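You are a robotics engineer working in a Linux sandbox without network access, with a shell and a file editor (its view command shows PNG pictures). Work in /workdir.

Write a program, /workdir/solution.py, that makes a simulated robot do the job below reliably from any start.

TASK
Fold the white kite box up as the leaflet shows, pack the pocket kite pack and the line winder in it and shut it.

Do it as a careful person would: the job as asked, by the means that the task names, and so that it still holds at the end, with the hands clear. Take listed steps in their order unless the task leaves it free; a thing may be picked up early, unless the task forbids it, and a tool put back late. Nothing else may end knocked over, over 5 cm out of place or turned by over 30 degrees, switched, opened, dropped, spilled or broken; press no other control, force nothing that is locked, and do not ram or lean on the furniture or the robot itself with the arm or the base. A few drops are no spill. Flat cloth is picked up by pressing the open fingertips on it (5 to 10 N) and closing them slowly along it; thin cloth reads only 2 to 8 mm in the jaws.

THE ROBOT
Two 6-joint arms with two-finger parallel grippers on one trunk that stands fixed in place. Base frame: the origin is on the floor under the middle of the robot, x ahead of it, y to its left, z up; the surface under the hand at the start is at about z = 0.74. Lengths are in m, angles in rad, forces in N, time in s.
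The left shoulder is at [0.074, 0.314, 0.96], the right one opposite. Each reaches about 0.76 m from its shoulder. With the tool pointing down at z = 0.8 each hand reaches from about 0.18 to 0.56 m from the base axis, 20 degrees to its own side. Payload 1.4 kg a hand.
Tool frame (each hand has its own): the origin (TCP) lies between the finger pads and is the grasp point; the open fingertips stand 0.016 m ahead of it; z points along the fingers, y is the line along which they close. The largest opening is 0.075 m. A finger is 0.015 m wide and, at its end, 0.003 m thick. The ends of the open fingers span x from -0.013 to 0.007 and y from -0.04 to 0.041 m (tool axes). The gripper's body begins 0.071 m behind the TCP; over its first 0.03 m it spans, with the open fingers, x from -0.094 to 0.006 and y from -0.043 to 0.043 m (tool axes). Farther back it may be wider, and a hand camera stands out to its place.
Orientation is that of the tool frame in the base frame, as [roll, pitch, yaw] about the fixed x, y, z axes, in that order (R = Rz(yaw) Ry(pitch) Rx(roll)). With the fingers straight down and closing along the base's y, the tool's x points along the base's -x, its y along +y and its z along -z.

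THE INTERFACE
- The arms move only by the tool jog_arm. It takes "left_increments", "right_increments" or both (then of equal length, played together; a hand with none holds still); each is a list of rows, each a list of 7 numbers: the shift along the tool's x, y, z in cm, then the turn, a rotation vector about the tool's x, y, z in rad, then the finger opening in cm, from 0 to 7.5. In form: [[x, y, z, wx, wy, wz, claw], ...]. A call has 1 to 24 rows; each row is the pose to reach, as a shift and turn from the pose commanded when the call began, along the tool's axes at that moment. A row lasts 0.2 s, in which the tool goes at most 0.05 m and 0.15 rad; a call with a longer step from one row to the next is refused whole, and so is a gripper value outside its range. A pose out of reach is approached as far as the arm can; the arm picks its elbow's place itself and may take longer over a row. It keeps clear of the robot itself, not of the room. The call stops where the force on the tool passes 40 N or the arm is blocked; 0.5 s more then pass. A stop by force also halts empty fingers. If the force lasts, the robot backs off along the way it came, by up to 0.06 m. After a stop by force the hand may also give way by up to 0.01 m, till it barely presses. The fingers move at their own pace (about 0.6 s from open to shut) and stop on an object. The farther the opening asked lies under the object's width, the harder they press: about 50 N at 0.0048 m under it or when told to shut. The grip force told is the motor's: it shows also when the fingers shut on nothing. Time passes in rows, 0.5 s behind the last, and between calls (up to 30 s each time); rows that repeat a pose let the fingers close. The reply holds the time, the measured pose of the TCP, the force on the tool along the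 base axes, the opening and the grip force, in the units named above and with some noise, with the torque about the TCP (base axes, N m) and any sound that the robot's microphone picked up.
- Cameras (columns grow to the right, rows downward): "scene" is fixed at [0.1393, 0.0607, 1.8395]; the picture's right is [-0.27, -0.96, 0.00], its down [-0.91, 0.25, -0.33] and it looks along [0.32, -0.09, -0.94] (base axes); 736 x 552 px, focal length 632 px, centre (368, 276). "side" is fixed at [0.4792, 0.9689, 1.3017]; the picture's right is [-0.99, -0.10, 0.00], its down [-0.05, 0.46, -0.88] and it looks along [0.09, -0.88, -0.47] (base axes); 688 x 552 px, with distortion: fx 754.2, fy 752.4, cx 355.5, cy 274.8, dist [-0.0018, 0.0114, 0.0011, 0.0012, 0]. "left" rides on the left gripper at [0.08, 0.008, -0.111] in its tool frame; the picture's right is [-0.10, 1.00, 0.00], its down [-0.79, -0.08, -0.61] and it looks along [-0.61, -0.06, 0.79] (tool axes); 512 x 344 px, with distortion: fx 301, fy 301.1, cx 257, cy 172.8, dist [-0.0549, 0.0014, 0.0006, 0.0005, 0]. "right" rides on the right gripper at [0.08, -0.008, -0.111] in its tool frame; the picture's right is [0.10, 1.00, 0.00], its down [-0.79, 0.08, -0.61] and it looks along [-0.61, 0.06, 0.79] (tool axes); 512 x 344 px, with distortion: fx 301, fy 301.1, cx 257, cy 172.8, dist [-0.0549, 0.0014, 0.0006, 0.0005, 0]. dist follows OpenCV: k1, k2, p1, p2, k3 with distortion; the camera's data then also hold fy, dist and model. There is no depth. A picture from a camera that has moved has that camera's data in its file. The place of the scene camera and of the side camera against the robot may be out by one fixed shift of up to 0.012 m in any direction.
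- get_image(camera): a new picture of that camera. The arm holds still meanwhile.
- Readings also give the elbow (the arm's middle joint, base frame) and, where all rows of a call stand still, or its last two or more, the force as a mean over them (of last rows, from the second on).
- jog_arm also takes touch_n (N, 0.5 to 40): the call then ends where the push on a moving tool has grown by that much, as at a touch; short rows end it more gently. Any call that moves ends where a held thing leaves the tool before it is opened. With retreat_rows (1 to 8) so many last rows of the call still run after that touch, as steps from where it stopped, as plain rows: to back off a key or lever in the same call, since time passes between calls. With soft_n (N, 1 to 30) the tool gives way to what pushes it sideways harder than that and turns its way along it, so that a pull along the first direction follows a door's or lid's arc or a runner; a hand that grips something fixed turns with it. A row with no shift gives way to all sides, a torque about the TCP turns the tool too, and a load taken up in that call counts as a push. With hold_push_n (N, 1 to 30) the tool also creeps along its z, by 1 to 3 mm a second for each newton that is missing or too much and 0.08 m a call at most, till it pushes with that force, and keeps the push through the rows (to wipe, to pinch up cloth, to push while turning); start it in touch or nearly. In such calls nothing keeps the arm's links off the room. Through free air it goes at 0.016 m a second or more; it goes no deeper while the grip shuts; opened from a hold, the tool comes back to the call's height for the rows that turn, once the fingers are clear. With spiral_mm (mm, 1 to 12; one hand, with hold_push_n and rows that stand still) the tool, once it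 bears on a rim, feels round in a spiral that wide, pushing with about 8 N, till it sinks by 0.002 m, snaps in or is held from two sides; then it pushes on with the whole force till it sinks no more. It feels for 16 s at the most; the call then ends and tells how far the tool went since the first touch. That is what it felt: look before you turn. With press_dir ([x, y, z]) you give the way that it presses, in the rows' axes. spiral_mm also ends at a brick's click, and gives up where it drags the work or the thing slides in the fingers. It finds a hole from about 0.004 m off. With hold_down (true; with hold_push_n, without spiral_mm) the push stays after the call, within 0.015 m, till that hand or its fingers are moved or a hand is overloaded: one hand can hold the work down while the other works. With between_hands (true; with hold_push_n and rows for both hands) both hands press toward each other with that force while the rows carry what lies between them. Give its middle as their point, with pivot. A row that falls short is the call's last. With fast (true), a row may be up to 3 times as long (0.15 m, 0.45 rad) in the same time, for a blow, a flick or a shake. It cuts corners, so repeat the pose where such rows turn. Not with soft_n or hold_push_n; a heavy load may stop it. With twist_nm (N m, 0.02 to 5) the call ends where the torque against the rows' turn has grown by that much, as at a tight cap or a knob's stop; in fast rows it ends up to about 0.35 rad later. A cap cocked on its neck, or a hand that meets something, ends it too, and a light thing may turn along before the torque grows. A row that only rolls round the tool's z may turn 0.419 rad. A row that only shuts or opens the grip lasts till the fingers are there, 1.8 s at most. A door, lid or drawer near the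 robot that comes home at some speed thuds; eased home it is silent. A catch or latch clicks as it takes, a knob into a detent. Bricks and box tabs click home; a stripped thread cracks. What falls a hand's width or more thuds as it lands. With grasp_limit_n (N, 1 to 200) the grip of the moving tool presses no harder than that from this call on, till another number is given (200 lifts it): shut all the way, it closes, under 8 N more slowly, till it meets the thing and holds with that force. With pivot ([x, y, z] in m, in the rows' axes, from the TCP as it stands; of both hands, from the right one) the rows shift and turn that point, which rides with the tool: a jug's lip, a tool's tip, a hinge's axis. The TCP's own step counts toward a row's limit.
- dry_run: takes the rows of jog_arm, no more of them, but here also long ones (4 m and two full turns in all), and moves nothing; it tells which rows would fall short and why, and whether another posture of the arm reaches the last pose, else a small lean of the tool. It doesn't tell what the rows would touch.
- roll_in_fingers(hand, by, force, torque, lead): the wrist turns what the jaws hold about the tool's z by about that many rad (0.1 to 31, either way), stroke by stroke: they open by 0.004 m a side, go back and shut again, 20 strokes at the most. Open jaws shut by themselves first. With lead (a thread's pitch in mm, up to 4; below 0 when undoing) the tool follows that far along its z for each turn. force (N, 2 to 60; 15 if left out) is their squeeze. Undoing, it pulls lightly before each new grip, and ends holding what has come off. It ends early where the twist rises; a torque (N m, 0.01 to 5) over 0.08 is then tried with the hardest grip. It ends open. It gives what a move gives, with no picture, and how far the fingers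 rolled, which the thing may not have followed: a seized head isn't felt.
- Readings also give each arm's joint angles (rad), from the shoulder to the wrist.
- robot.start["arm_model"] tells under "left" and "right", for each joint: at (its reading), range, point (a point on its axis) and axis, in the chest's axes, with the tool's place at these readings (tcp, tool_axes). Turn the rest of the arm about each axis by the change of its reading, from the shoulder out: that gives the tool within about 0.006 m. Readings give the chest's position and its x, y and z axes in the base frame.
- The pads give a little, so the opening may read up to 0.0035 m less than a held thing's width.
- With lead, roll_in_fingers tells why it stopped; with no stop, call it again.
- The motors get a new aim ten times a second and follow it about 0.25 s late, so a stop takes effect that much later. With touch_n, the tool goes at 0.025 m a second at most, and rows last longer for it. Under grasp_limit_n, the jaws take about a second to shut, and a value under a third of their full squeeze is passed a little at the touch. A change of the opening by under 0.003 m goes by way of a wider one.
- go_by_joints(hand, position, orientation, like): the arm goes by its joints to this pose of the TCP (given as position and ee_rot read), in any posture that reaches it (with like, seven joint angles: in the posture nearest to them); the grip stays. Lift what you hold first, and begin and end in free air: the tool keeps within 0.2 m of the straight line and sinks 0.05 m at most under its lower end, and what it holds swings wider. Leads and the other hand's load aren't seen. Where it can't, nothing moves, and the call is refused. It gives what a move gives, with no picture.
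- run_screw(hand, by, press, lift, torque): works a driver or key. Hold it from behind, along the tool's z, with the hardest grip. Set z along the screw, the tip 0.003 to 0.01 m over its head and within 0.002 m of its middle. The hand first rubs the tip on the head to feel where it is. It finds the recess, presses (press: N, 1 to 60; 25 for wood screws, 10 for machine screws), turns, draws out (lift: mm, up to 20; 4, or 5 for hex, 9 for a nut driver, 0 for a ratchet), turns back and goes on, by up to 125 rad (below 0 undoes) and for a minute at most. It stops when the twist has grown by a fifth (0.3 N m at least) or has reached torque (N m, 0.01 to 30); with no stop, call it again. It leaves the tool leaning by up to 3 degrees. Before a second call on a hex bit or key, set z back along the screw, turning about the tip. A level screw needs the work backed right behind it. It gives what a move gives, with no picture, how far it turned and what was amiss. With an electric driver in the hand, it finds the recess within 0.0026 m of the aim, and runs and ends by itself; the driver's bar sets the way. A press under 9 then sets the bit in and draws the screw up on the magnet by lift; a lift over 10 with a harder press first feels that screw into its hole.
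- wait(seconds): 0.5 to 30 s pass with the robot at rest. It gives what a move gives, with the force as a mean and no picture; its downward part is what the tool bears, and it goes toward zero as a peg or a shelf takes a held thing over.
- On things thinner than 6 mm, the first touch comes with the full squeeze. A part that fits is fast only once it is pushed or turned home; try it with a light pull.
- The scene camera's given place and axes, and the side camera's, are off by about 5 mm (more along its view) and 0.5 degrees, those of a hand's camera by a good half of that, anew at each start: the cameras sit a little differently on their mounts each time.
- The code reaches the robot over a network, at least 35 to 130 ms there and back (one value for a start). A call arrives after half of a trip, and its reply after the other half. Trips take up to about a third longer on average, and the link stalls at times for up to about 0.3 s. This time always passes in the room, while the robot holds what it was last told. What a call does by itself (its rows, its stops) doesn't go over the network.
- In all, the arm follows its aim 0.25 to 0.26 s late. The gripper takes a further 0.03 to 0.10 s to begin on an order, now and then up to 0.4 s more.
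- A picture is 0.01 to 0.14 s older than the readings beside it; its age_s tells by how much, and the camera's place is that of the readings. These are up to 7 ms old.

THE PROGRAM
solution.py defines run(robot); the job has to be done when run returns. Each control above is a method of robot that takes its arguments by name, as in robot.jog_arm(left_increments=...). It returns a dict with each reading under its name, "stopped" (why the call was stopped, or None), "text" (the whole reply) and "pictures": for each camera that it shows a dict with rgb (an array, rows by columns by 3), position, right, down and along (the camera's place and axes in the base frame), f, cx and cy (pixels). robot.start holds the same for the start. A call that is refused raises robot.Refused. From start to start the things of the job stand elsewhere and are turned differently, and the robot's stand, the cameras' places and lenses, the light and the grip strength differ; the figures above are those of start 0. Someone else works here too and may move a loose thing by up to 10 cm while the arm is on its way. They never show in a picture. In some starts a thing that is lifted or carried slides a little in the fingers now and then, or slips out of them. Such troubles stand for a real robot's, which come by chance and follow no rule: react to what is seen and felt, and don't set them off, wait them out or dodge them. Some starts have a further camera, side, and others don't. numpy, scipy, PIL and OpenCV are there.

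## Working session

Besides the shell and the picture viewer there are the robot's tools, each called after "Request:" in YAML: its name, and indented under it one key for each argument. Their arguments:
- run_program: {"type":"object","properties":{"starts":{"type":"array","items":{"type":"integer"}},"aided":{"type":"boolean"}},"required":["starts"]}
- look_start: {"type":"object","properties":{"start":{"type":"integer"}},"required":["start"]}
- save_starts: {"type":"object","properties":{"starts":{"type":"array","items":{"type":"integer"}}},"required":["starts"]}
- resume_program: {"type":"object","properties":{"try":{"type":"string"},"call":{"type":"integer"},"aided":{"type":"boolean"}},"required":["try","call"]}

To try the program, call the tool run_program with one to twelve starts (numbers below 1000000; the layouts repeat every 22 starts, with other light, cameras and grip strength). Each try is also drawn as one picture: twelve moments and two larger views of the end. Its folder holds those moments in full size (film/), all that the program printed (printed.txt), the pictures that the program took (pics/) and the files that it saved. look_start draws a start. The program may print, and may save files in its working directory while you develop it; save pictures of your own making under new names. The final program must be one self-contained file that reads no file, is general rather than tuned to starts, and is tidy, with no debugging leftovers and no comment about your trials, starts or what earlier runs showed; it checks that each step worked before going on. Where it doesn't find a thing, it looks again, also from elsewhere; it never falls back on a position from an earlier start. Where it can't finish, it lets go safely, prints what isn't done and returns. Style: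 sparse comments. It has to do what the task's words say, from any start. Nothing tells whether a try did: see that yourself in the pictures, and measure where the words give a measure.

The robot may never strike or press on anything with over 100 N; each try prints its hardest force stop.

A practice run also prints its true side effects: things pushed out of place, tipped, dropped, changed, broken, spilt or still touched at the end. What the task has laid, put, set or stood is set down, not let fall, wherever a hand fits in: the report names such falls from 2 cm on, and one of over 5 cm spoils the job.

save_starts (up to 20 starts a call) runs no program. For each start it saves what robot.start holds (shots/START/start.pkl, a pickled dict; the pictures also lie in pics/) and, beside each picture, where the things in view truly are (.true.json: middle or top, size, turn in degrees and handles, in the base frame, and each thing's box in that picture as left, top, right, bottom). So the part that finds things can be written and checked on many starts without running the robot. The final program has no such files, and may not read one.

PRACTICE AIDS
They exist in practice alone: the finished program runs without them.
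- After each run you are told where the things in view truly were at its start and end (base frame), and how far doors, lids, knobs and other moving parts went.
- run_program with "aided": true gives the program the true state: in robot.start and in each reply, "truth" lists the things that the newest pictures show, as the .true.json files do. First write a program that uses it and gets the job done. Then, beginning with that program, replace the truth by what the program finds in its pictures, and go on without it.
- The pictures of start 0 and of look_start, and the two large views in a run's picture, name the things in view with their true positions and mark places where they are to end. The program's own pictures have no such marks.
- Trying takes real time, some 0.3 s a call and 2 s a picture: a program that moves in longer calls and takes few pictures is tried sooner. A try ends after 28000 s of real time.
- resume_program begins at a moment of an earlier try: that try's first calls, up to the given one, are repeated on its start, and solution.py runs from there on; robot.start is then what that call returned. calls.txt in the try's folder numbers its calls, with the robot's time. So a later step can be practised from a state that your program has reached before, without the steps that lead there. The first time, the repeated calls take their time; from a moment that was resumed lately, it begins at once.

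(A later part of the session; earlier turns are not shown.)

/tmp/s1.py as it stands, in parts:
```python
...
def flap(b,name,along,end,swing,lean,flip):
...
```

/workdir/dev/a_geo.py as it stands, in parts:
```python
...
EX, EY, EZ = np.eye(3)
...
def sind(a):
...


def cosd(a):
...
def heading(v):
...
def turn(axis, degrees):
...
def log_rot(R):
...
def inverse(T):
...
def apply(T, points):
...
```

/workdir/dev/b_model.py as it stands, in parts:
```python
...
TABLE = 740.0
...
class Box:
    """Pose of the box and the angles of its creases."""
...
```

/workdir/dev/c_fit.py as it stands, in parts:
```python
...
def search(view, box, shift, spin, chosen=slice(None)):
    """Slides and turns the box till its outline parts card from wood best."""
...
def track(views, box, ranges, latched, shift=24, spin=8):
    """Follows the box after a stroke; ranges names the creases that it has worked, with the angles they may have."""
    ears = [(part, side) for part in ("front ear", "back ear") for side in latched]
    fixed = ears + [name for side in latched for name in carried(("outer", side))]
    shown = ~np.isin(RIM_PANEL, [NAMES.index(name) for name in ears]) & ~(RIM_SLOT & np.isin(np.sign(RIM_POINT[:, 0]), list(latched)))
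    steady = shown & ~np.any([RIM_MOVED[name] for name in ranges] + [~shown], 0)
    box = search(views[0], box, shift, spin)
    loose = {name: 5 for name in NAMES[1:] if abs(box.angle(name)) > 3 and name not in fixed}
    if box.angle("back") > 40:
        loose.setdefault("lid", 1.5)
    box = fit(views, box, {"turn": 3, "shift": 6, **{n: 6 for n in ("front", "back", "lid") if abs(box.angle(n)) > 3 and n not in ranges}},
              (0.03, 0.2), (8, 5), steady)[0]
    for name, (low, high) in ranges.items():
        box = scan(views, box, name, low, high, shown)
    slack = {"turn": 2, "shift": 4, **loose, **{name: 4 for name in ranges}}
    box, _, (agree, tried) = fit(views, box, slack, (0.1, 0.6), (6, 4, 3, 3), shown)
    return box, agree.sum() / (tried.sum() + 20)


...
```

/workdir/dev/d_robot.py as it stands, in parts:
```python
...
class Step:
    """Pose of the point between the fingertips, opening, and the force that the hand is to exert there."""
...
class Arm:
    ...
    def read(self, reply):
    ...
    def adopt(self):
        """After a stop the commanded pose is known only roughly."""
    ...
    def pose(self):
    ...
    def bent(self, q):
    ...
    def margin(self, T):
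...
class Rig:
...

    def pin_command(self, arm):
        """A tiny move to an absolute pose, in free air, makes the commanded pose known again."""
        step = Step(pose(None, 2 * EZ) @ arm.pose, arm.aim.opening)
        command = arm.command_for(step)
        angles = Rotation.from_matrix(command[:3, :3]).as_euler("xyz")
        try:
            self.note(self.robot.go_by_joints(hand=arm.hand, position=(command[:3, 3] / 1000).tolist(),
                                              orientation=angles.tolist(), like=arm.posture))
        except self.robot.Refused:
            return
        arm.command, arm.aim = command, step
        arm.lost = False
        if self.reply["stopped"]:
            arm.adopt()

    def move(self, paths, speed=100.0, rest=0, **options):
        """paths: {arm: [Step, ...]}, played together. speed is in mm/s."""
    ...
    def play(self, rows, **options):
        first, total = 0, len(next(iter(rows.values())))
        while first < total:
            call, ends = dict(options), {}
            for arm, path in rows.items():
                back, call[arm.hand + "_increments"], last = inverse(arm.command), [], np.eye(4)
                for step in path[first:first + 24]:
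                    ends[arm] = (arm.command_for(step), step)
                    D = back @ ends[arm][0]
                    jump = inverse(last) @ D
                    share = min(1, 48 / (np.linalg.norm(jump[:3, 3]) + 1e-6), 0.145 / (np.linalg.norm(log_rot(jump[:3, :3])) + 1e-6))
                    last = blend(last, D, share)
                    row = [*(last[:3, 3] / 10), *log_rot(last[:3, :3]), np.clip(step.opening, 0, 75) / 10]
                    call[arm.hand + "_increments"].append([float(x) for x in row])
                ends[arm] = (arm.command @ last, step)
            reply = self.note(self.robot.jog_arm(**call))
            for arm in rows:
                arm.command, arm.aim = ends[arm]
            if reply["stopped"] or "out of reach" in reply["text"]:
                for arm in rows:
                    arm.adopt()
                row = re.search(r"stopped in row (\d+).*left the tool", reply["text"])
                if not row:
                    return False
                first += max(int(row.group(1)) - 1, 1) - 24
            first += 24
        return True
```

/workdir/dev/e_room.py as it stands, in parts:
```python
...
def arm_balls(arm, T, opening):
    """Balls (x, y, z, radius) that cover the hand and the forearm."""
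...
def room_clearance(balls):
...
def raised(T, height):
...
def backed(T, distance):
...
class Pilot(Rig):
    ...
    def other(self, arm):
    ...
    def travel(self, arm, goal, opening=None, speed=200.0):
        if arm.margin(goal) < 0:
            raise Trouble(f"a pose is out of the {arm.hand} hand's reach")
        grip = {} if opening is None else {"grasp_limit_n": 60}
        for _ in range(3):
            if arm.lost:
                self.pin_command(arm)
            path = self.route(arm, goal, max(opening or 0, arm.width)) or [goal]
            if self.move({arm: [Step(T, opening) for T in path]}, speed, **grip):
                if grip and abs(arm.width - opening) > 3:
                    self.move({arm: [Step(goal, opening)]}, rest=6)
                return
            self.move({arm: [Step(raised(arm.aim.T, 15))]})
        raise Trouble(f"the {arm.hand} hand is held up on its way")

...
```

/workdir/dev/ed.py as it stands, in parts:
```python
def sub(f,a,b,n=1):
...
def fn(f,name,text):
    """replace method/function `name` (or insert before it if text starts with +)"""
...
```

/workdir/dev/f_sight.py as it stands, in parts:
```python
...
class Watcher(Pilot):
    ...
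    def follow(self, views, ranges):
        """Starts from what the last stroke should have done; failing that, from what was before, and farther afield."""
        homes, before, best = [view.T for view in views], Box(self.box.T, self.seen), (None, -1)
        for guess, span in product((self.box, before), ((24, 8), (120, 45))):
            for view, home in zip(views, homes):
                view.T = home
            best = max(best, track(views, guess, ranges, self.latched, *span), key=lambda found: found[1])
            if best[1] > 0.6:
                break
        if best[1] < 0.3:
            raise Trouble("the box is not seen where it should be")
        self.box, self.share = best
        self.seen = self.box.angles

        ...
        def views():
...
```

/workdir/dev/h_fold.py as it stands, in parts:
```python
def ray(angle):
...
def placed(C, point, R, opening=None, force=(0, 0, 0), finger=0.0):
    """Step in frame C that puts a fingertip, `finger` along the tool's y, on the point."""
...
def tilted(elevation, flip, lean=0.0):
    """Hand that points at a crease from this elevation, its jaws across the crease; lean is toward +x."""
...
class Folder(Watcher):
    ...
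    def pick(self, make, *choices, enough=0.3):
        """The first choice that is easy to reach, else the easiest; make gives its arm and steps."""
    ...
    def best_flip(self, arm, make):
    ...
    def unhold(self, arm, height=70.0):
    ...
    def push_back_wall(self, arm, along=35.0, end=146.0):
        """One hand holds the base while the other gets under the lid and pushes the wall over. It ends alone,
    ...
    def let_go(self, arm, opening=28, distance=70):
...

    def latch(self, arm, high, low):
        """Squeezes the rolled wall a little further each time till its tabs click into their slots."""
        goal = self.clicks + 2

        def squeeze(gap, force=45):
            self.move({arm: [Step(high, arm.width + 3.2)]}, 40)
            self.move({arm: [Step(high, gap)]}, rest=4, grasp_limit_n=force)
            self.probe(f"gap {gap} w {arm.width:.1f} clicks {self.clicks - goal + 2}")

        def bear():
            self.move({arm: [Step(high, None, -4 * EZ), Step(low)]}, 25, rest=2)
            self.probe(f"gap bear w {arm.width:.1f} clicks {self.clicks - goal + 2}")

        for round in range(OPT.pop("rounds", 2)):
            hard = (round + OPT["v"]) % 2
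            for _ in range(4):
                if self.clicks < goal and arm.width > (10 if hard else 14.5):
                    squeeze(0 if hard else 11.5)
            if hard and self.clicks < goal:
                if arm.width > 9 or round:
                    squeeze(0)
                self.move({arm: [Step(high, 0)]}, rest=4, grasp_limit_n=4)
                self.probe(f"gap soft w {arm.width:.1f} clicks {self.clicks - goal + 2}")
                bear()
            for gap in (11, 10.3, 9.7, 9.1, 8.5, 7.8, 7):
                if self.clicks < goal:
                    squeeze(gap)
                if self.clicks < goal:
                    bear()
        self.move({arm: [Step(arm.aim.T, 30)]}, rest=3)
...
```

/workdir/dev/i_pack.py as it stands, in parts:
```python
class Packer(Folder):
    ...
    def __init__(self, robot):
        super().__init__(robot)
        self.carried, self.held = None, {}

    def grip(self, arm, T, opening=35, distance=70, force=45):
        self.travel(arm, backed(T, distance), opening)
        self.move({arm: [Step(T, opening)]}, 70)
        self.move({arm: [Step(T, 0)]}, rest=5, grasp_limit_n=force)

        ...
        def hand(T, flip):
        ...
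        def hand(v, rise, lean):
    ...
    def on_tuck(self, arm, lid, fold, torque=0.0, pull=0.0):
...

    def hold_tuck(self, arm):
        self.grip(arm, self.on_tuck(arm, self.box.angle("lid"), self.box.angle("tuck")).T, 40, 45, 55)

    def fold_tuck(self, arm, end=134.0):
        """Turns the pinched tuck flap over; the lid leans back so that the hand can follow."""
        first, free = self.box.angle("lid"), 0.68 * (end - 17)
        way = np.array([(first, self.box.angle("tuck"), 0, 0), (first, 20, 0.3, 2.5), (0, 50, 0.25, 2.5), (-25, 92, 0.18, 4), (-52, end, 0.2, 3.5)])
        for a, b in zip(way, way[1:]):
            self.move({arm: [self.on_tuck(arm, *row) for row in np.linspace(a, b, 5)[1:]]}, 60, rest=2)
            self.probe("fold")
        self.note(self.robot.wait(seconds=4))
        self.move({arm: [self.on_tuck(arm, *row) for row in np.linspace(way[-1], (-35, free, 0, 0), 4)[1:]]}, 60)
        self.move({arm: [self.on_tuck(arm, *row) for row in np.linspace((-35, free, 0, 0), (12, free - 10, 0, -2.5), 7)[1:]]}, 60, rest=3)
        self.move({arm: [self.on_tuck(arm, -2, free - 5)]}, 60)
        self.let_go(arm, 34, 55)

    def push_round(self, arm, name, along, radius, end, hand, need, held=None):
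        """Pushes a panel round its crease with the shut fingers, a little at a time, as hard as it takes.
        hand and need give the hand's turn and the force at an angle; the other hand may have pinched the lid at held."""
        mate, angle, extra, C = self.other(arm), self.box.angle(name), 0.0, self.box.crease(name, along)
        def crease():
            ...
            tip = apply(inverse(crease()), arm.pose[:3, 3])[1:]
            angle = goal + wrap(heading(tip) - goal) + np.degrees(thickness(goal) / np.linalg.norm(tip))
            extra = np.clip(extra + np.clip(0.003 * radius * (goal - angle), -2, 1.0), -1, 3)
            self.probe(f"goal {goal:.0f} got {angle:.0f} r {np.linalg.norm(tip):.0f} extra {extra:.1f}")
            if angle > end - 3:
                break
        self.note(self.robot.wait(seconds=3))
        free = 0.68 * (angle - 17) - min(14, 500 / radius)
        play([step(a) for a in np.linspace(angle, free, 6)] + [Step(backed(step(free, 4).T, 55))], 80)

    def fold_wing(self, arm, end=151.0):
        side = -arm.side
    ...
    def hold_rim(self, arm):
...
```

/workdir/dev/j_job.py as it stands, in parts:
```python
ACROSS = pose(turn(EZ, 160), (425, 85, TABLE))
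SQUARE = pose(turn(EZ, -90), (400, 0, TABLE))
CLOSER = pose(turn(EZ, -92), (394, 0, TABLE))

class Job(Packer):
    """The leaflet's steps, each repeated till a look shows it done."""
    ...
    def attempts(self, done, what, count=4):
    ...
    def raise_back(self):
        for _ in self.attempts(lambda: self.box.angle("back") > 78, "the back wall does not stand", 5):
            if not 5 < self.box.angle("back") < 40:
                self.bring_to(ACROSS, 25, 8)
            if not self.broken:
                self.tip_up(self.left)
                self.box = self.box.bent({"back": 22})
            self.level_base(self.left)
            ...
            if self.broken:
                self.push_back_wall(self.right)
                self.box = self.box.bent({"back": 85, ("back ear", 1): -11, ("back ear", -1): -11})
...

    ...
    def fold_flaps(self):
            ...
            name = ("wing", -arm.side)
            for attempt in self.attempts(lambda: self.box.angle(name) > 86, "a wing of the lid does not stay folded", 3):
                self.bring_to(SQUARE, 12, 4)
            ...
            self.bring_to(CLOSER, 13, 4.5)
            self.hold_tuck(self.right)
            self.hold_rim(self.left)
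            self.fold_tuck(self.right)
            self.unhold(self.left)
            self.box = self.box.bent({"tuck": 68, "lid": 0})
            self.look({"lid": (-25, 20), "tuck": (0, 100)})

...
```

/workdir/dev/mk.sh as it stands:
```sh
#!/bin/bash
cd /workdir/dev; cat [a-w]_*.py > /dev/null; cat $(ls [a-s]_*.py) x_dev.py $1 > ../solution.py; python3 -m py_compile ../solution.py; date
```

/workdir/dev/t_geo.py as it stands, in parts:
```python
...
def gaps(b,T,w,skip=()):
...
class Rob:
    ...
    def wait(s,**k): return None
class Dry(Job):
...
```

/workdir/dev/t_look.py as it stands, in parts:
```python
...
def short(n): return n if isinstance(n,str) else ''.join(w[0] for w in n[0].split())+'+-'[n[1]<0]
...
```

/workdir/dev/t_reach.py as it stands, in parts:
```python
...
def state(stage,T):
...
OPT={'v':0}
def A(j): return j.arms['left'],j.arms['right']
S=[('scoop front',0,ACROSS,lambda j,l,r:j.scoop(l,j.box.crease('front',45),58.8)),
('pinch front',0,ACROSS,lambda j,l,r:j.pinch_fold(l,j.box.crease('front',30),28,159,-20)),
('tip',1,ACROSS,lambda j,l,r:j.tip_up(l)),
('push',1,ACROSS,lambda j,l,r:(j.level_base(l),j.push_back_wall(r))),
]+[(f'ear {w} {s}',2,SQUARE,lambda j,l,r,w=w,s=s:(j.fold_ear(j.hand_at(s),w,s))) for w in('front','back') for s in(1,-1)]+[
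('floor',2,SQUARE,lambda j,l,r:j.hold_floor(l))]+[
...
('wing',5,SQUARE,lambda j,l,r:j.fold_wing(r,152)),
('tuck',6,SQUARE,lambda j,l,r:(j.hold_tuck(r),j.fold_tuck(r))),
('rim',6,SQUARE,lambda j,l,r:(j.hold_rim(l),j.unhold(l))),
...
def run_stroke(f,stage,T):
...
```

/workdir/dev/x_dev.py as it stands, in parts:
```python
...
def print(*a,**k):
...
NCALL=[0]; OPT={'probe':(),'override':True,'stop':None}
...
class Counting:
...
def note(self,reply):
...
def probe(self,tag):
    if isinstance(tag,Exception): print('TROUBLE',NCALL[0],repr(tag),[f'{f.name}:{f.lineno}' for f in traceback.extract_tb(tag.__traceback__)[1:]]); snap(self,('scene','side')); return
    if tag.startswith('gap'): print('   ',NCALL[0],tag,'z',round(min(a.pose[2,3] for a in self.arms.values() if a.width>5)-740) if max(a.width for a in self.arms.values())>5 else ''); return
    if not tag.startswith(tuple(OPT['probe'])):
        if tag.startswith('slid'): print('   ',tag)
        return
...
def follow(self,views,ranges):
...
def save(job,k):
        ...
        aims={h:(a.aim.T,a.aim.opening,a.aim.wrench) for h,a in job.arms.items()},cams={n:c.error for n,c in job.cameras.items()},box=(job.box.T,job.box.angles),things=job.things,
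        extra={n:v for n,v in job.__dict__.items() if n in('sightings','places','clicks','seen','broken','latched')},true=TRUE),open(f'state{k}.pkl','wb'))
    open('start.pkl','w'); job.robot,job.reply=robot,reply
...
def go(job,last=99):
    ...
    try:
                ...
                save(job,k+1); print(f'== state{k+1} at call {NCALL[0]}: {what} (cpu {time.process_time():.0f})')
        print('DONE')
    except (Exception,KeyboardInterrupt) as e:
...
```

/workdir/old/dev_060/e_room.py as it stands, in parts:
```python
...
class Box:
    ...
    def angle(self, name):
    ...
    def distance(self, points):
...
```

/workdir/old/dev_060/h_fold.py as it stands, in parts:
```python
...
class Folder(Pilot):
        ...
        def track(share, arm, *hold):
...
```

```bash
cd /workdir && cat > /tmp/p.py <<'E'
exec(open('/workdir/dev/ed.py').read())
sub('d_robot.py','''            if reply["stopped"] or "out of reach" in reply["text"]:
                for arm in rows:
                    arm.adopt()
''','''            if reply["stopped"] or "out of reach" in reply["text"]:
                self.recover(rows)
''')
sub('d_robot.py','''    def pin_command(self, arm):''','''    def recover(self, moving):
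        """A stop takes back the commands of both hands; one that was holding something down presses again."""
        stopped = self.reply["stopped"]
        holding = {arm: [arm.aim] for arm in self.arms.values() if stopped and arm not in moving and arm.aim.wrench.any()}
        for arm in self.arms.values():
            if stopped or arm in moving:
                arm.adopt()
        if holding:
            self.move(holding, 28)

    def pin_command(self, arm):''')
sub('d_robot.py','''        if self.reply["stopped"]:
            arm.adopt()
''','''        if self.reply["stopped"]:
            self.recover([arm])
''')
sub('e_room.py','''            if self.move({arm: [Step(T, opening) for T in path]}, speed, **grip):
                if grip and abs(arm.width - opening) > 3:
                    self.move({arm: [Step(goal, opening)]}, rest=6)
                return
            self.move({arm: [Step(raised(arm.aim.T, 15))]})
''','''            if not self.move({arm: [Step(T, opening) for T in path]}, speed, **grip):
                self.move({arm: [Step(raised(arm.aim.T, 15))]})
                continue
            if grip and abs(arm.width - opening) > 3:
                self.move({arm: [Step(goal, opening)]}, rest=6)
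            miss = inverse(goal) @ arm.pose
            self.probe(f"miss {np.linalg.norm(miss[:3, 3]):.1f} {np.linalg.norm(log_rot(miss[:3, :3])):.3f} {arm.hand}")
            if np.linalg.norm(miss[:3, 3]) < 12 and np.linalg.norm(log_rot(miss[:3, :3])) < 0.08:
                return
            arm.adopt()
''')
sub('x_dev.py','''    if tag.startswith('gap')''','''    if tag.startswith('miss'):
        MISS.append(tuple(map(float,tag.split()[1:3])))
        if MISS[-1][0]>5 or MISS[-1][1]>0.035: print('   ',NCALL[0],tag,sys._getframe(2).f_code.co_name)
        return
    if tag.startswith('gap')''')
sub('x_dev.py','LAST={}','LAST={}; MISS=[]')
fn('h_fold.py','push_back_wall','''    def push_back_wall(self, arm, along=35.0, end=149.0):
        """One hand gets under the lid and pushes the back wall over. The other holds the base down at first;
        when the lid needs its room it stands in front of the box instead and keeps it from sliding."""
        C, mate = self.box.crease("back"), self.other(arm)

        def step(flip, radius, angle, push=0.0):
            point = radius * ray(angle) + 4 * ray(angle - 90) + along * np.interp(radius, (60, 190), (1, -0.3)) * EX
            R = tilted(np.interp(angle, (25, 80, 120, 150), (40, 38, 72, 80)), flip)
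            return placed(C, point, R, 0, push * (ray(angle + 90) - 0.2 * ray(angle)))

        def stop(gap=0.0, push=0.0):
            return placed(self.box.crease("front", -along), (0, 3 + gap, 9), tilted(31, block), 0, -push * EY)

        under = ((225, 8), (190, 7), (190, 25, 0.5), (175, 45, 1), (150, 62, 1), (130, 72, 1.2), (90, 76, 1.5))
        rising = under + tuple((52, a, 3) for a in (78, 92, 105, 118)) + ((52, 100, 2), (52, 80, 1), (52, 56))
        over = ((70, 0.5), (85, 1.5), (100, 2.5), (115, 3.3), (128, 3.8), (140, 4.5), (end, 7.5))
        flip = self.best_flip(arm, lambda flip: [step(flip, *row) for row in rising + ((52, end),)])
        block = self.best_flip(mate, lambda flip: [placed(self.box.crease("front", -along), (0, 3, 9), tilted(31, flip))])
        self.travel(arm, step(flip, *under[0]).T, 0)
        self.move({arm: [step(flip, *row) for row in rising]}, 70)
        self.probe("risen")
        self.box = self.box.bent({"back": 66})
        self.unhold(mate)
        self.travel(mate, raised(stop(22).T, 15), 0)
        self.move({mate: [stop(12), stop(1)]}, 50)
        self.move({arm: [step(flip, 52, *row) for row in over],
                   mate: [stop(0, push * max(0, sind(a) + 0.3 * cosd(a))) for a, push in over]}, 45, rest=3)
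        self.probe("pushed")
        self.note(self.robot.wait(seconds=4))
        self.move({arm: [step(flip, 52, a) for a in np.linspace(end, 70, 6)] + [step(flip, 130, 55)],
                   mate: [stop(2)] * 6 + [Step(backed(stop(10).T, 50))]}, 60)
''')
fn('h_fold.py','latch','''    def latch(self, arm, high, low):
        """Squeezes the rolled wall a little further each time till its tabs click into their slots."""
        goal = self.clicks + 2

        def squeeze(gap):
            if self.clicks < goal:
                self.move({arm: [Step(high, arm.width + 3.2)]}, 40)
                self.move({arm: [Step(high, gap)]}, rest=4, grasp_limit_n=45)

        for first, enough in ((11.5, 14.5), (0, 10), (0, 9)):
            for _ in range(4):
                if arm.width > enough:
                    squeeze(first)
            for gap in (11, 10.3, 9.7, 9.1, 8.5, 7.8):
                squeeze(gap)
                if self.clicks < goal:
                    self.move({arm: [Step(high, None, -4 * EZ), Step(low)]}, 25, rest=2)
        self.probe(f"gap w {arm.width:.1f} clicks {self.clicks - goal + 2}")
        self.move({arm: [Step(arm.aim.T, 30)]}, rest=3)
        self.move({arm: [Step(raised(arm.aim.T, 80))]})
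        return self.clicks >= goal - 1
''')
fn('i_pack.py','on_tuck','''    def on_tuck(self, arm, lean, lid, fold, torque=0.0, pull=0.0):
        side, C = -arm.side, self.box.bent({"lid": lid}).crease("tuck", -34 * arm.side)
        step = placed(C, 25 * ray(fold), tilted(fold, side, lean * side), 0, -pull * EZ)
        step.wrench[3:] += C[:3, 0] * (torque + 0.025 * pull * cosd(fold))
        return step
''')
fn('i_pack.py','hold_tuck','''    def hold_tuck(self, arm, leans=(52, 60), later=()):
        """Pinches the tuck flap with a lean of the hand that also suits the later angles of lid and flap."""
        def steps(lean):
            now = self.on_tuck(arm, lean, self.box.angle("lid"), self.box.angle("tuck"))
            return arm, [now, Step(backed(now.T, 48))] + [self.on_tuck(arm, lean, *row) for row in later]

        lean, = self.pick(steps, leans, enough=0.15)
        self.grip(arm, steps(lean)[1][0].T, 40, 48, 55)
        return lean
''')
fn('i_pack.py','fold_tuck','''    def fold_tuck(self, arm, end=134.0):
        """Turns the pinched tuck flap over; the lid leans back so that the hand can follow."""
        first, free = self.box.angle("lid"), 0.68 * (end - 17)
        over = np.array([(first, self.box.angle("tuck"), 0, 0), (first, 20, 0.3, 2.5), (0, 50, 0.25, 2.5),
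                         (-25, 92, 0.18, 4), (-52, end, 0.2, 3.5)])
        back = np.array([over[-1], (-35, free, 0, 0), (11, free - 10, 0, -2.5), (-2, free - 5, 0, 0)])
        lean = self.hold_tuck(arm, (42, 36, 48, 54), back)
        self.hold_rim(self.other(arm))
        for way, pause in ((over, 4), (back, 0.5)):
            for a, b in zip(way, way[1:]):
                self.move({arm: [self.on_tuck(arm, lean, *row) for row in np.linspace(a, b, 6)[1:]]}, 60, rest=2)
            self.probe("fold")
            self.note(self.robot.wait(seconds=pause))
        self.let_go(arm, 34, 55)
        self.unhold(self.other(arm))
''')
sub('i_pack.py','''    def grip(self, arm, T, opening=35, distance=70, force=45):''','''    def grip(self, arm, T, opening, distance, force):''')
sub('j_job.py','''            self.hold_tuck(self.right)
            self.hold_rim(self.left)
            self.fold_tuck(self.right)
            self.unhold(self.left)
''','''            self.fold_tuck(self.right)
''')
sub('j_job.py','CLOSER = pose(turn(EZ, -92), (394, 0, TABLE))','CLOSER = pose(turn(EZ, -92), (398, 0, TABLE))')
sub('c_fit.py','''    box = search(views[0], box, shift, spin)
''','''    for span in sorted({(shift, spin), (24, 8)}, reverse=True):
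        box = search(views[0], box, *span)
''')
sub('f_sight.py','((24, 8), (120, 45))','((24, 8), (120, 45), (220, 45))')
sub('t_reach.py',"(j.hold_tuck(r),j.fold_tuck(r))","j.fold_tuck(r)")
E
python /tmp/p.py; python dev/t_reach.py push hold tuck; cat > /tmp/t1.py <<'E'
exec(open('/workdir/dev/t_reach.py').read().split("if __name__")[0])
j,m=run_stroke(S[3][3],1,ACROSS)
back=None
for i,(arm,t,o) in enumerate(j.rec):
    if i<7: continue
    r=j.arms['right']; TR=t.T if arm is r else o.T
    p=apply(inverse(state(1,ACROSS).crease('back')),TR[:3,3]); a=heading(p[1:])+np.degrees(4/np.linalg.norm(p[1:]))
    b=state(1,ACROSS).bent({'back':max(a,21 if i<20 else 66)})
    g=gaps(b,t.T,0); balls=arm_balls(arm,t.T,0)[22:]; wr=(b.distance(balls[:,:3])-balls[:,3]).min()
    print(i,arm.hand[0],round(a),f'm{arm.margin(t.T):.2f} wrist{wr:.0f} room{room_clearance(balls):.0f}',*[f'{n}:{d:.0f}@{p.round().astype(int).tolist()}' for d,n,p in g if d<14 and p[2]<-20])
E
python /tmp/t1.py
```

```text
[[-148.  -88.    2.  -88.    2. -118.]
 [ 173.  118.  175.   88.  178.  118.]]
push           m=-9.00 step 0/7 [ 39.  49.  69.  68. 105.  20.] [-9.   -9.   -9.   -9.   -9.   -0.32]
hold tuck      m=0.54 step 0/5 [ 15.  30.  76.  57.  40. -66.] [0.58 0.49 0.58 0.5  0.37 0.68]
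tuck           m=0.15 step 26/46 [ 34.  44. 132. -78.  87. -84.] [0.08 0.19 0.13 0.18 0.14 0.09]
```

```bash
cd /workdir && cat > /tmp/t2.py <<'E'
exec(open('/workdir/dev/t_reach.py').read().split("if __name__")[0])
b=state(1,ACROSS); j=Dry(b); l,r=A(j)
for el in (28,31,36,42):
  for lean in (0,-15,-30,15,30):
    out=[]
    for flip in (1,-1):
        T=placed(b.crease('front',-35),(0,3,9),tilted(el,flip,lean)).T
        out.append(f'{why(l,T)} room {room_clearance(arm_balls(l,T,0)[12:]):.0f}')
    print(el,lean,*out)
C=b.crease('back')
for flip in (1,-1):
  print([round(r.margin(placed(C,rad*ray(a)+35*EX,tilted(e,flip)).T),2) for rad,a,e in ((225,8,40),(175,45,40),(130,72,38),(52,78,38),(52,105,59),(52,120,72),(52,149,80))])
E
python /tmp/t2.py | sed 's/np.float64//g; s/array//g'
```

```text
28 0 (([  1.,  70.,  70.,  71.,  34., 143.]), (-0.44)) room 15 (([  4.,  96.,  14.,  97.,  32., -31.]), (-0.38)) room 15
28 -15 (([  1.,  57., 101.,  27.,  27., 167.]), (-0.85)) room 4 (([  2.,  69.,  69.,  44.,  27., -11.]), (0.44)) room 15
28 -30 (([   3.,   53.,  125.,  -29.,   28., -160.]), (-0.74)) room -9 (([  1.,  57., 101.,  -6.,  27.,  16.]), (0.44)) room 11
28 15 (([  2.,  98.,  14., 116.,  43., 131.]), (-0.5)) room 15 (([  7.,  98.,  14., 113.,  40., -44.]), (-0.89)) room 4
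28 30 (([  4.,  99.,  14., 127.,  53., 125.]), (-0.72)) room 10 (([ 10., 100.,  14., 124.,  48., -52.]), (-1.33)) room -9
31 0 (([  1.,  67.,  73.,  67.,  36., 147.]), (-0.5)) room 20 (([  4.,  95.,  14.,  95.,  34., -28.]), (-0.33)) room 20
31 -15 (([  1.,  55., 103.,  25.,  30., 169.]), (-0.88)) room 8 (([ 2., 67., 72., 42., 30., -9.]), (0.49)) room 20
31 -30 (([   3.,   51.,  125.,  -27.,   31., -162.]), (-0.77)) room -6 (([  1.,  55., 102.,  -5.,  30.,  15.]), (0.49)) room 15
31 15 (([  3.,  91.,  26., 108.,  44., 135.]), (-0.35)) room 20 (([  7.,  97.,  14., 111.,  41., -41.]), (-0.84)) room 8
31 30 (([  5.,  98.,  14., 125.,  54., 128.]), (-0.68)) room 11 (([ 10.,  99.,  14., 122.,  50., -48.]), (-1.29)) room -6
36 0 (([  2.,  63.,  78.,  61.,  40., 152.]), (-0.59)) room 29 (([  5.,  94.,  14.,  92.,  38., -24.]), (-0.26)) room 25
36 -15 (([  2.,  52., 105.,  22.,  35., 171.]), (-0.92)) room 16 (([ 3., 63., 75., 39., 35., -8.]), (0.57)) room 29
36 -30 (([   4.,   49.,  126.,  -25.,   36., -165.]), (-0.82)) room -1 (([  2.,  53., 103.,  -3.,  35.,  12.]), (0.58)) room 20
36 15 (([  4.,  83.,  39.,  98.,  47., 140.]), (-0.39)) room 24 (([  8.,  95.,  14., 107.,  45., -35.]), (-0.77)) room 16
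36 30 (([  6.,  96.,  14., 122.,  56., 133.]), (-0.62)) room 12 (([ 11.,  98.,  14., 119.,  52., -43.]), (-1.23)) room -4
42 0 (([  4.,  59.,  83.,  56.,  44., 157.]), (-0.68)) room 39 (([  7.,  82.,  34.,  78.,  44., -19.]), (0.11)) room 27
42 -15 (([  4.,  49., 108.,  19.,  40., 173.]), (-0.96)) room 24 (([ 5., 60., 78., 36., 40., -6.]), (0.67)) room 39
42 -30 (([   6.,   46.,  128.,  -23.,   42., -167.]), (-0.86)) room 5 (([  4.,  50., 105.,  -2.,  41.,  10.]), (0.68)) room 26
42 15 (([  5.,  76.,  48.,  90.,  51., 146.]), (-0.49)) room 26 (([  9.,  94.,  14., 104.,  49., -29.]), (-0.69)) room 24
42 30 (([  7.,  94.,  14., 120.,  59., 140.]), (-0.55)) room 13 (([ 12.,  96.,  14., 115.,  55., -36.]), (-1.16)) room -1
[(0.41), (0.6), (0.78), (0.83), (0.98), (0.95), (0.62)]
[(-0.41), (0.02), (0.18), (0.21), (0.18), (0.19), (0.2)]
```

```bash
cd /workdir && cat > /tmp/p.py <<'E'
exec(open('/workdir/dev/ed.py').read())
sub('h_fold.py','tilted(31, block)','tilted(32, -1, -20)')
sub('h_fold.py','''        block = self.best_flip(mate, lambda flip: [placed(self.box.crease("front", -along), (0, 3, 9), tilted(31, flip))])
''','')
E
python /tmp/p.py; python dev/t_reach.py push; python /tmp/t1.py; cat dev/t_look.py
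```

```text
[[-148.  -88.    2.  -88.    2. -118.]
 [ 173.  118.  175.   88.  178.  118.]]
push           m=0.35 step 0/55 [ 39.  49.  69.  68. 105.  20.] [0.39 0.31 0.31 0.39 0.4  0.31]
7 r 8 m0.62 wrist135 room118
8 r 8 m0.62 wrist135 room118
9 r 7 m0.63 wrist101 room119
10 r 25 m0.66 wrist124 room136
11 r 45 m0.73 wrist107 room154 tuck:-1@[-30, 8, -35]
12 r 62 m0.81 wrist84 room159
13 r 72 m0.85 wrist74 room155
14 r 76 m0.83 wrist55 room134
15 r 78 m0.82 wrist51 room118
16 r 92 m0.97 wrist62 room142
17 r 105 m0.98 wrist68 room164
18 r 118 m0.98 wrist73 room173
19 r 100 m0.98 wrist66 room157
20 r 80 m0.82 wrist57 room118
21 r 56 m0.77 wrist22 room113 lid:11@[-94, 45, -86]
22 l 56 m0.81 wrist77 room129 front:0@[-56, 23, -70]
23 l 56 m0.61 wrist146 room129
24 l 56 m0.48 wrist173 room71
25 l 56 m0.48 wrist158 room75
26 l 56 m0.49 wrist147 room79
27 r 70 m0.80 wrist27 room116
28 l 70 m0.49 wrist146 room79
29 r 85 m0.89 wrist59 room128
30 l 85 m0.49 wrist146 room79
31 r 100 m0.98 wrist66 room157
32 l 100 m0.49 wrist146 room79
33 r 115 m0.98 wrist72 room172
34 l 115 m0.49 wrist120 room79
35 r 128 m0.88 wrist89 room168
36 l 128 m0.49 wrist86 room79
37 r 140 m0.75 wrist109 room160
38 l 140 m0.49 wrist65 room79
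39 r 149 m0.64 wrist122 room149
40 l 149 m0.49 wrist62 room79 tuck:4@[-13, -45, -115] lid:13@[7, -45, -86]
41 r 149 m0.64 wrist122 room149
42 l 149 m0.48 wrist63 room78 tuck:5@[-13, -45, -115]
43 r 133 m0.83 wrist98 room165
44 l 133 m0.48 wrist79 room78
45 r 117 m0.98 wrist73 room173
46 l 117 m0.48 wrist114 room78
47 r 102 m0.98 wrist66 room160
48 l 102 m0.48 wrist148 room78
49 r 86 m0.90 wrist59 room129
50 l 86 m0.48 wrist148 room78
51 r 70 m0.80 wrist27 room116
52 l 70 m0.48 wrist148 room78
53 r 55 m0.75 wrist80 room143
54 l 55 m0.48 wrist203 room78
exec(open('/workdir/dev/t_lib.py').read())
def looks(run):
    f=open(f'/workdir/runs/{run}/looks.pkl','rb')
    while True:
        try: yield pickle.load(f)
        except EOFError: return
def mkviews(raws):
    out=[]
    for d,T,free in raws:
        d=dict(d); d['rgb']=cv2.imdecode(d['rgb'],1); v=View(d); v.T=T; v.free=cv2.imdecode(free,0).astype('f4'); v.rgb=d['rgb']; out.append(v)
    return out
def draw(views,boxes,out='/workdir/v/a.png',size=560):
    tiles=[]
    for v in views:
        P=v.project(boxes[0].corners()); c=(P.min(0)+P.max(0))/2; r=min(np.ptp(P,axis=0).max()/2+8,260); c=np.clip(c,0,v.rgb.shape[1::-1]); s=size/2/r
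        im=cv2.warpAffine(v.rgb[...,::-1],np.array([[s,0,size/2-s*c[0]],[0,s,size/2-s*c[1]]]),(size,size),flags=cv2.INTER_CUBIC).copy()
        for b,col in zip(boxes,((0,0,255),(0,160,0))):
            for p in (v.project(v.edges(b.poses())[1])-c)*s+size/2: cv2.circle(im,tuple(np.round(p).astype(int)),1,col,-1)
        tiles.append(im)
    cv2.imwrite(out,np.hstack(tiles))
def short(n): return n if isinstance(n,str) else ''.join(w[0] for w in n[0].split())+'+-'[n[1]<0]
if __name__=='__main__' and len(sys.argv)>2:
    for call,raws,prior,ranges,tr in looks(sys.argv[1]):
        if call==int(sys.argv[2]):
            views=mkviews(raws); b,q=track(views,Box(*prior),ranges)
            print(q,{short(k):(round(b.angle(k)),tr['angles'].get(k) if k in tr['fresh'] else None) for k in NAMES[1:] if abs(b.angle(k))>1})
            draw(views,[b],size=640)
```

```bash
cd /workdir && sed -i 's/tilted(32, -1, -20)/tilted(30, -1, -20)/' dev/h_fold.py && python - <<'E'
s=open('dev/t_look.py').read()
s=s.replace("b,q=track(views,Box(*prior),ranges)","b,q=track(views,Box(*prior),ranges,latched_of(prior))").replace("def short(n)","def latched_of(prior): return {s for s in (1,-1) if prior[1].get(('inner',s),0)>93 and prior[1].get(('outer',s),0)>85}\ndef short(n)")
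open('dev/t_look.py','w').write(s)
E
python dev/t_look.py 070_start16 451
```

```text
0.6283292978208233 {'front': (86, None), 'back': (86, None), 'fe+': (90, 89.5), 'be+': (90, 89.5), 'w+': (83, 93.9), 'o+': (90, 89.6), 't+': (82, 79.9), 'i+': (98, 99.3), 'fe-': (90, 89.5), 'be-': (90, 89.5), 'o-': (90, 89.6), 't-': (82, 81.0), 'i-': (98, 98.2)}
```

View /workdir/v/a.png

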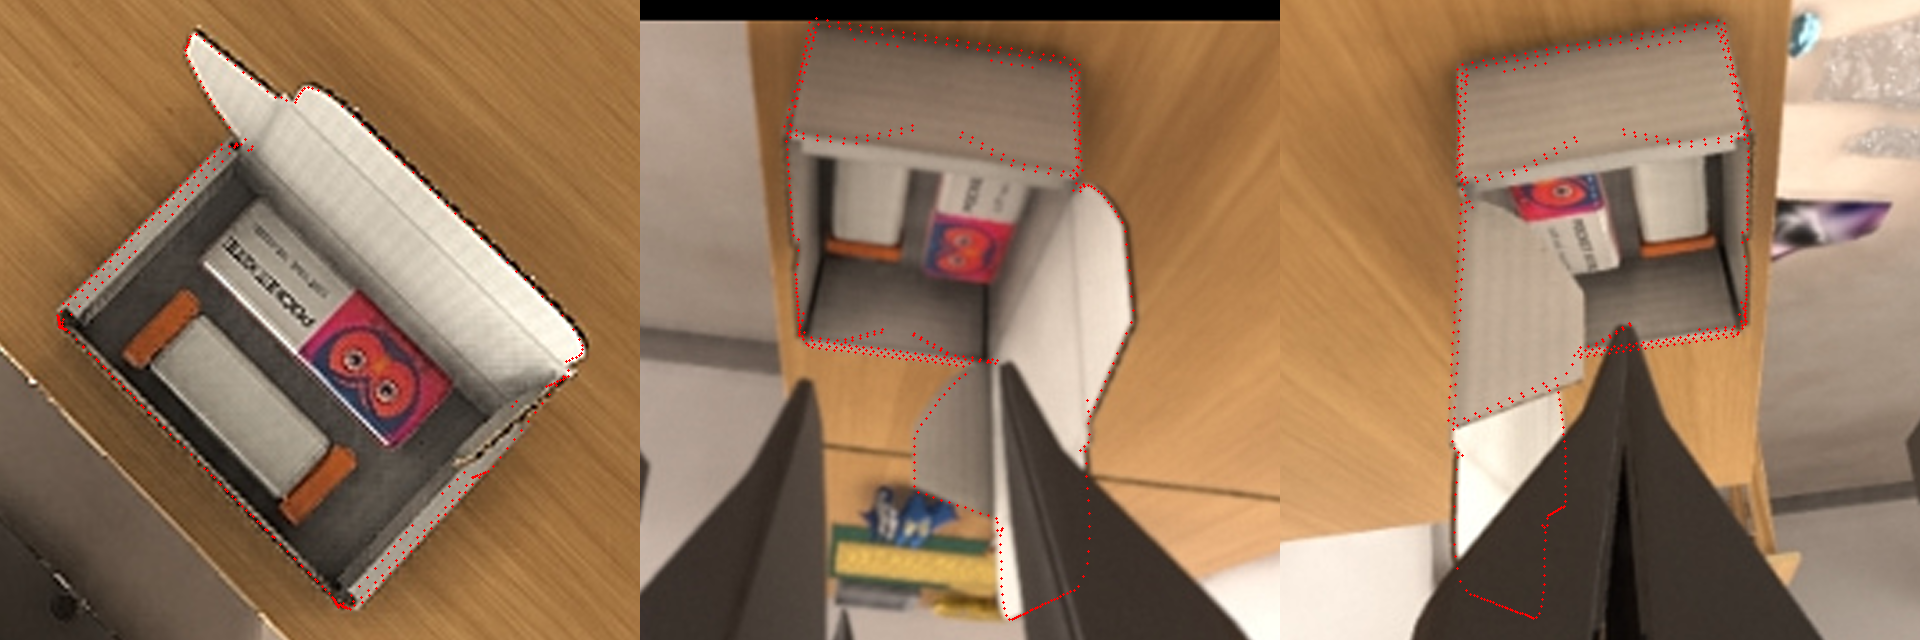

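```bash
cd /workdir && cat > /tmp/p.py <<'E'
exec(open('/workdir/dev/ed.py').read())
sub('i_pack.py','''[Step(backed(step(free, 4).T, 55))], 80)
''','''[Step(backed(step(free, 4).T, 55))], 80)
        self.pushed[name] = max(angle, self.pushed.get(name, 0))
''')
sub('i_pack.py','self.carried, self.held = None, {}','self.carried, self.held, self.pushed = None, {}, {}')
sub('j_job.py','''self.attempts(lambda: self.box.angle(name) > 86, "a wing of the lid does not stay folded", 3):''','''self.attempts(lambda: self.pushed.get(name, 0) > 149 and self.box.angle(name) > 68,
                                         "a wing of the lid does not stay folded", 3):''')
sub('x_dev.py',"'broken','latched')","'broken','latched','pushed')")
sub('x_dev.py',"if tag.startswith('slid'): print('   ',tag)","if tag.startswith(('slid','goal')): print('   ',tag)")
sub('x_dev.py',"        print('DONE')","        print('DONE',np.percentile(MISS,(50,90,100),axis=0).T*((1,),(100,)))")
E
python /tmp/p.py; cat > dev/e1.py <<'E'
def run(robot):
    OPT.update(cap=900,probe=('risen','pushed','fold','tuck','over','in','down','pressed'))
    go(Job(Counting(robot)))
E
dev/mk.sh e1.py; python -m pyflakes solution.py 2>/dev/null | head; python dev/t_reach.py wing tuck lower shut roll
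```

```text
[[-148.  -88.    2.  -88.    2. -118.]
 [ 173.  118.  175.   88.  178.  118.]]
roll 1         m=0.58 step 10/94 [ 14.  21. 142. -25.  65.  35.] [0.52 0.65 0.58 0.6  0.5  0.54]
roll -1        m=0.59 step 10/94 [ 14.  21. 142. -25.  65.  35.] [0.52 0.65 0.6  0.58 0.54 0.5 ]
wing           m=0.28 step 2/45 [  1.  14.  93.  72.  55. -75.] [0.28 0.28 0.28 0.28 0.28 0.17]
tuck           m=0.15 step 26/46 [ 34.  44. 132. -78.  87. -84.] [0.08 0.19 0.13 0.18 0.14 0.09]
lower          m=0.44 step 0/19 [ 15.  43.  71.  51.  28. -57.] [0.44 0.43 0.43 0.45 0.46 0.39]
shut           m=0.49 step 6/40 [ 32.  41.  73.  60.  54. -51.] [0.54 0.43 0.48 0.49 0.59 0.39]
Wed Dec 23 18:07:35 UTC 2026
```

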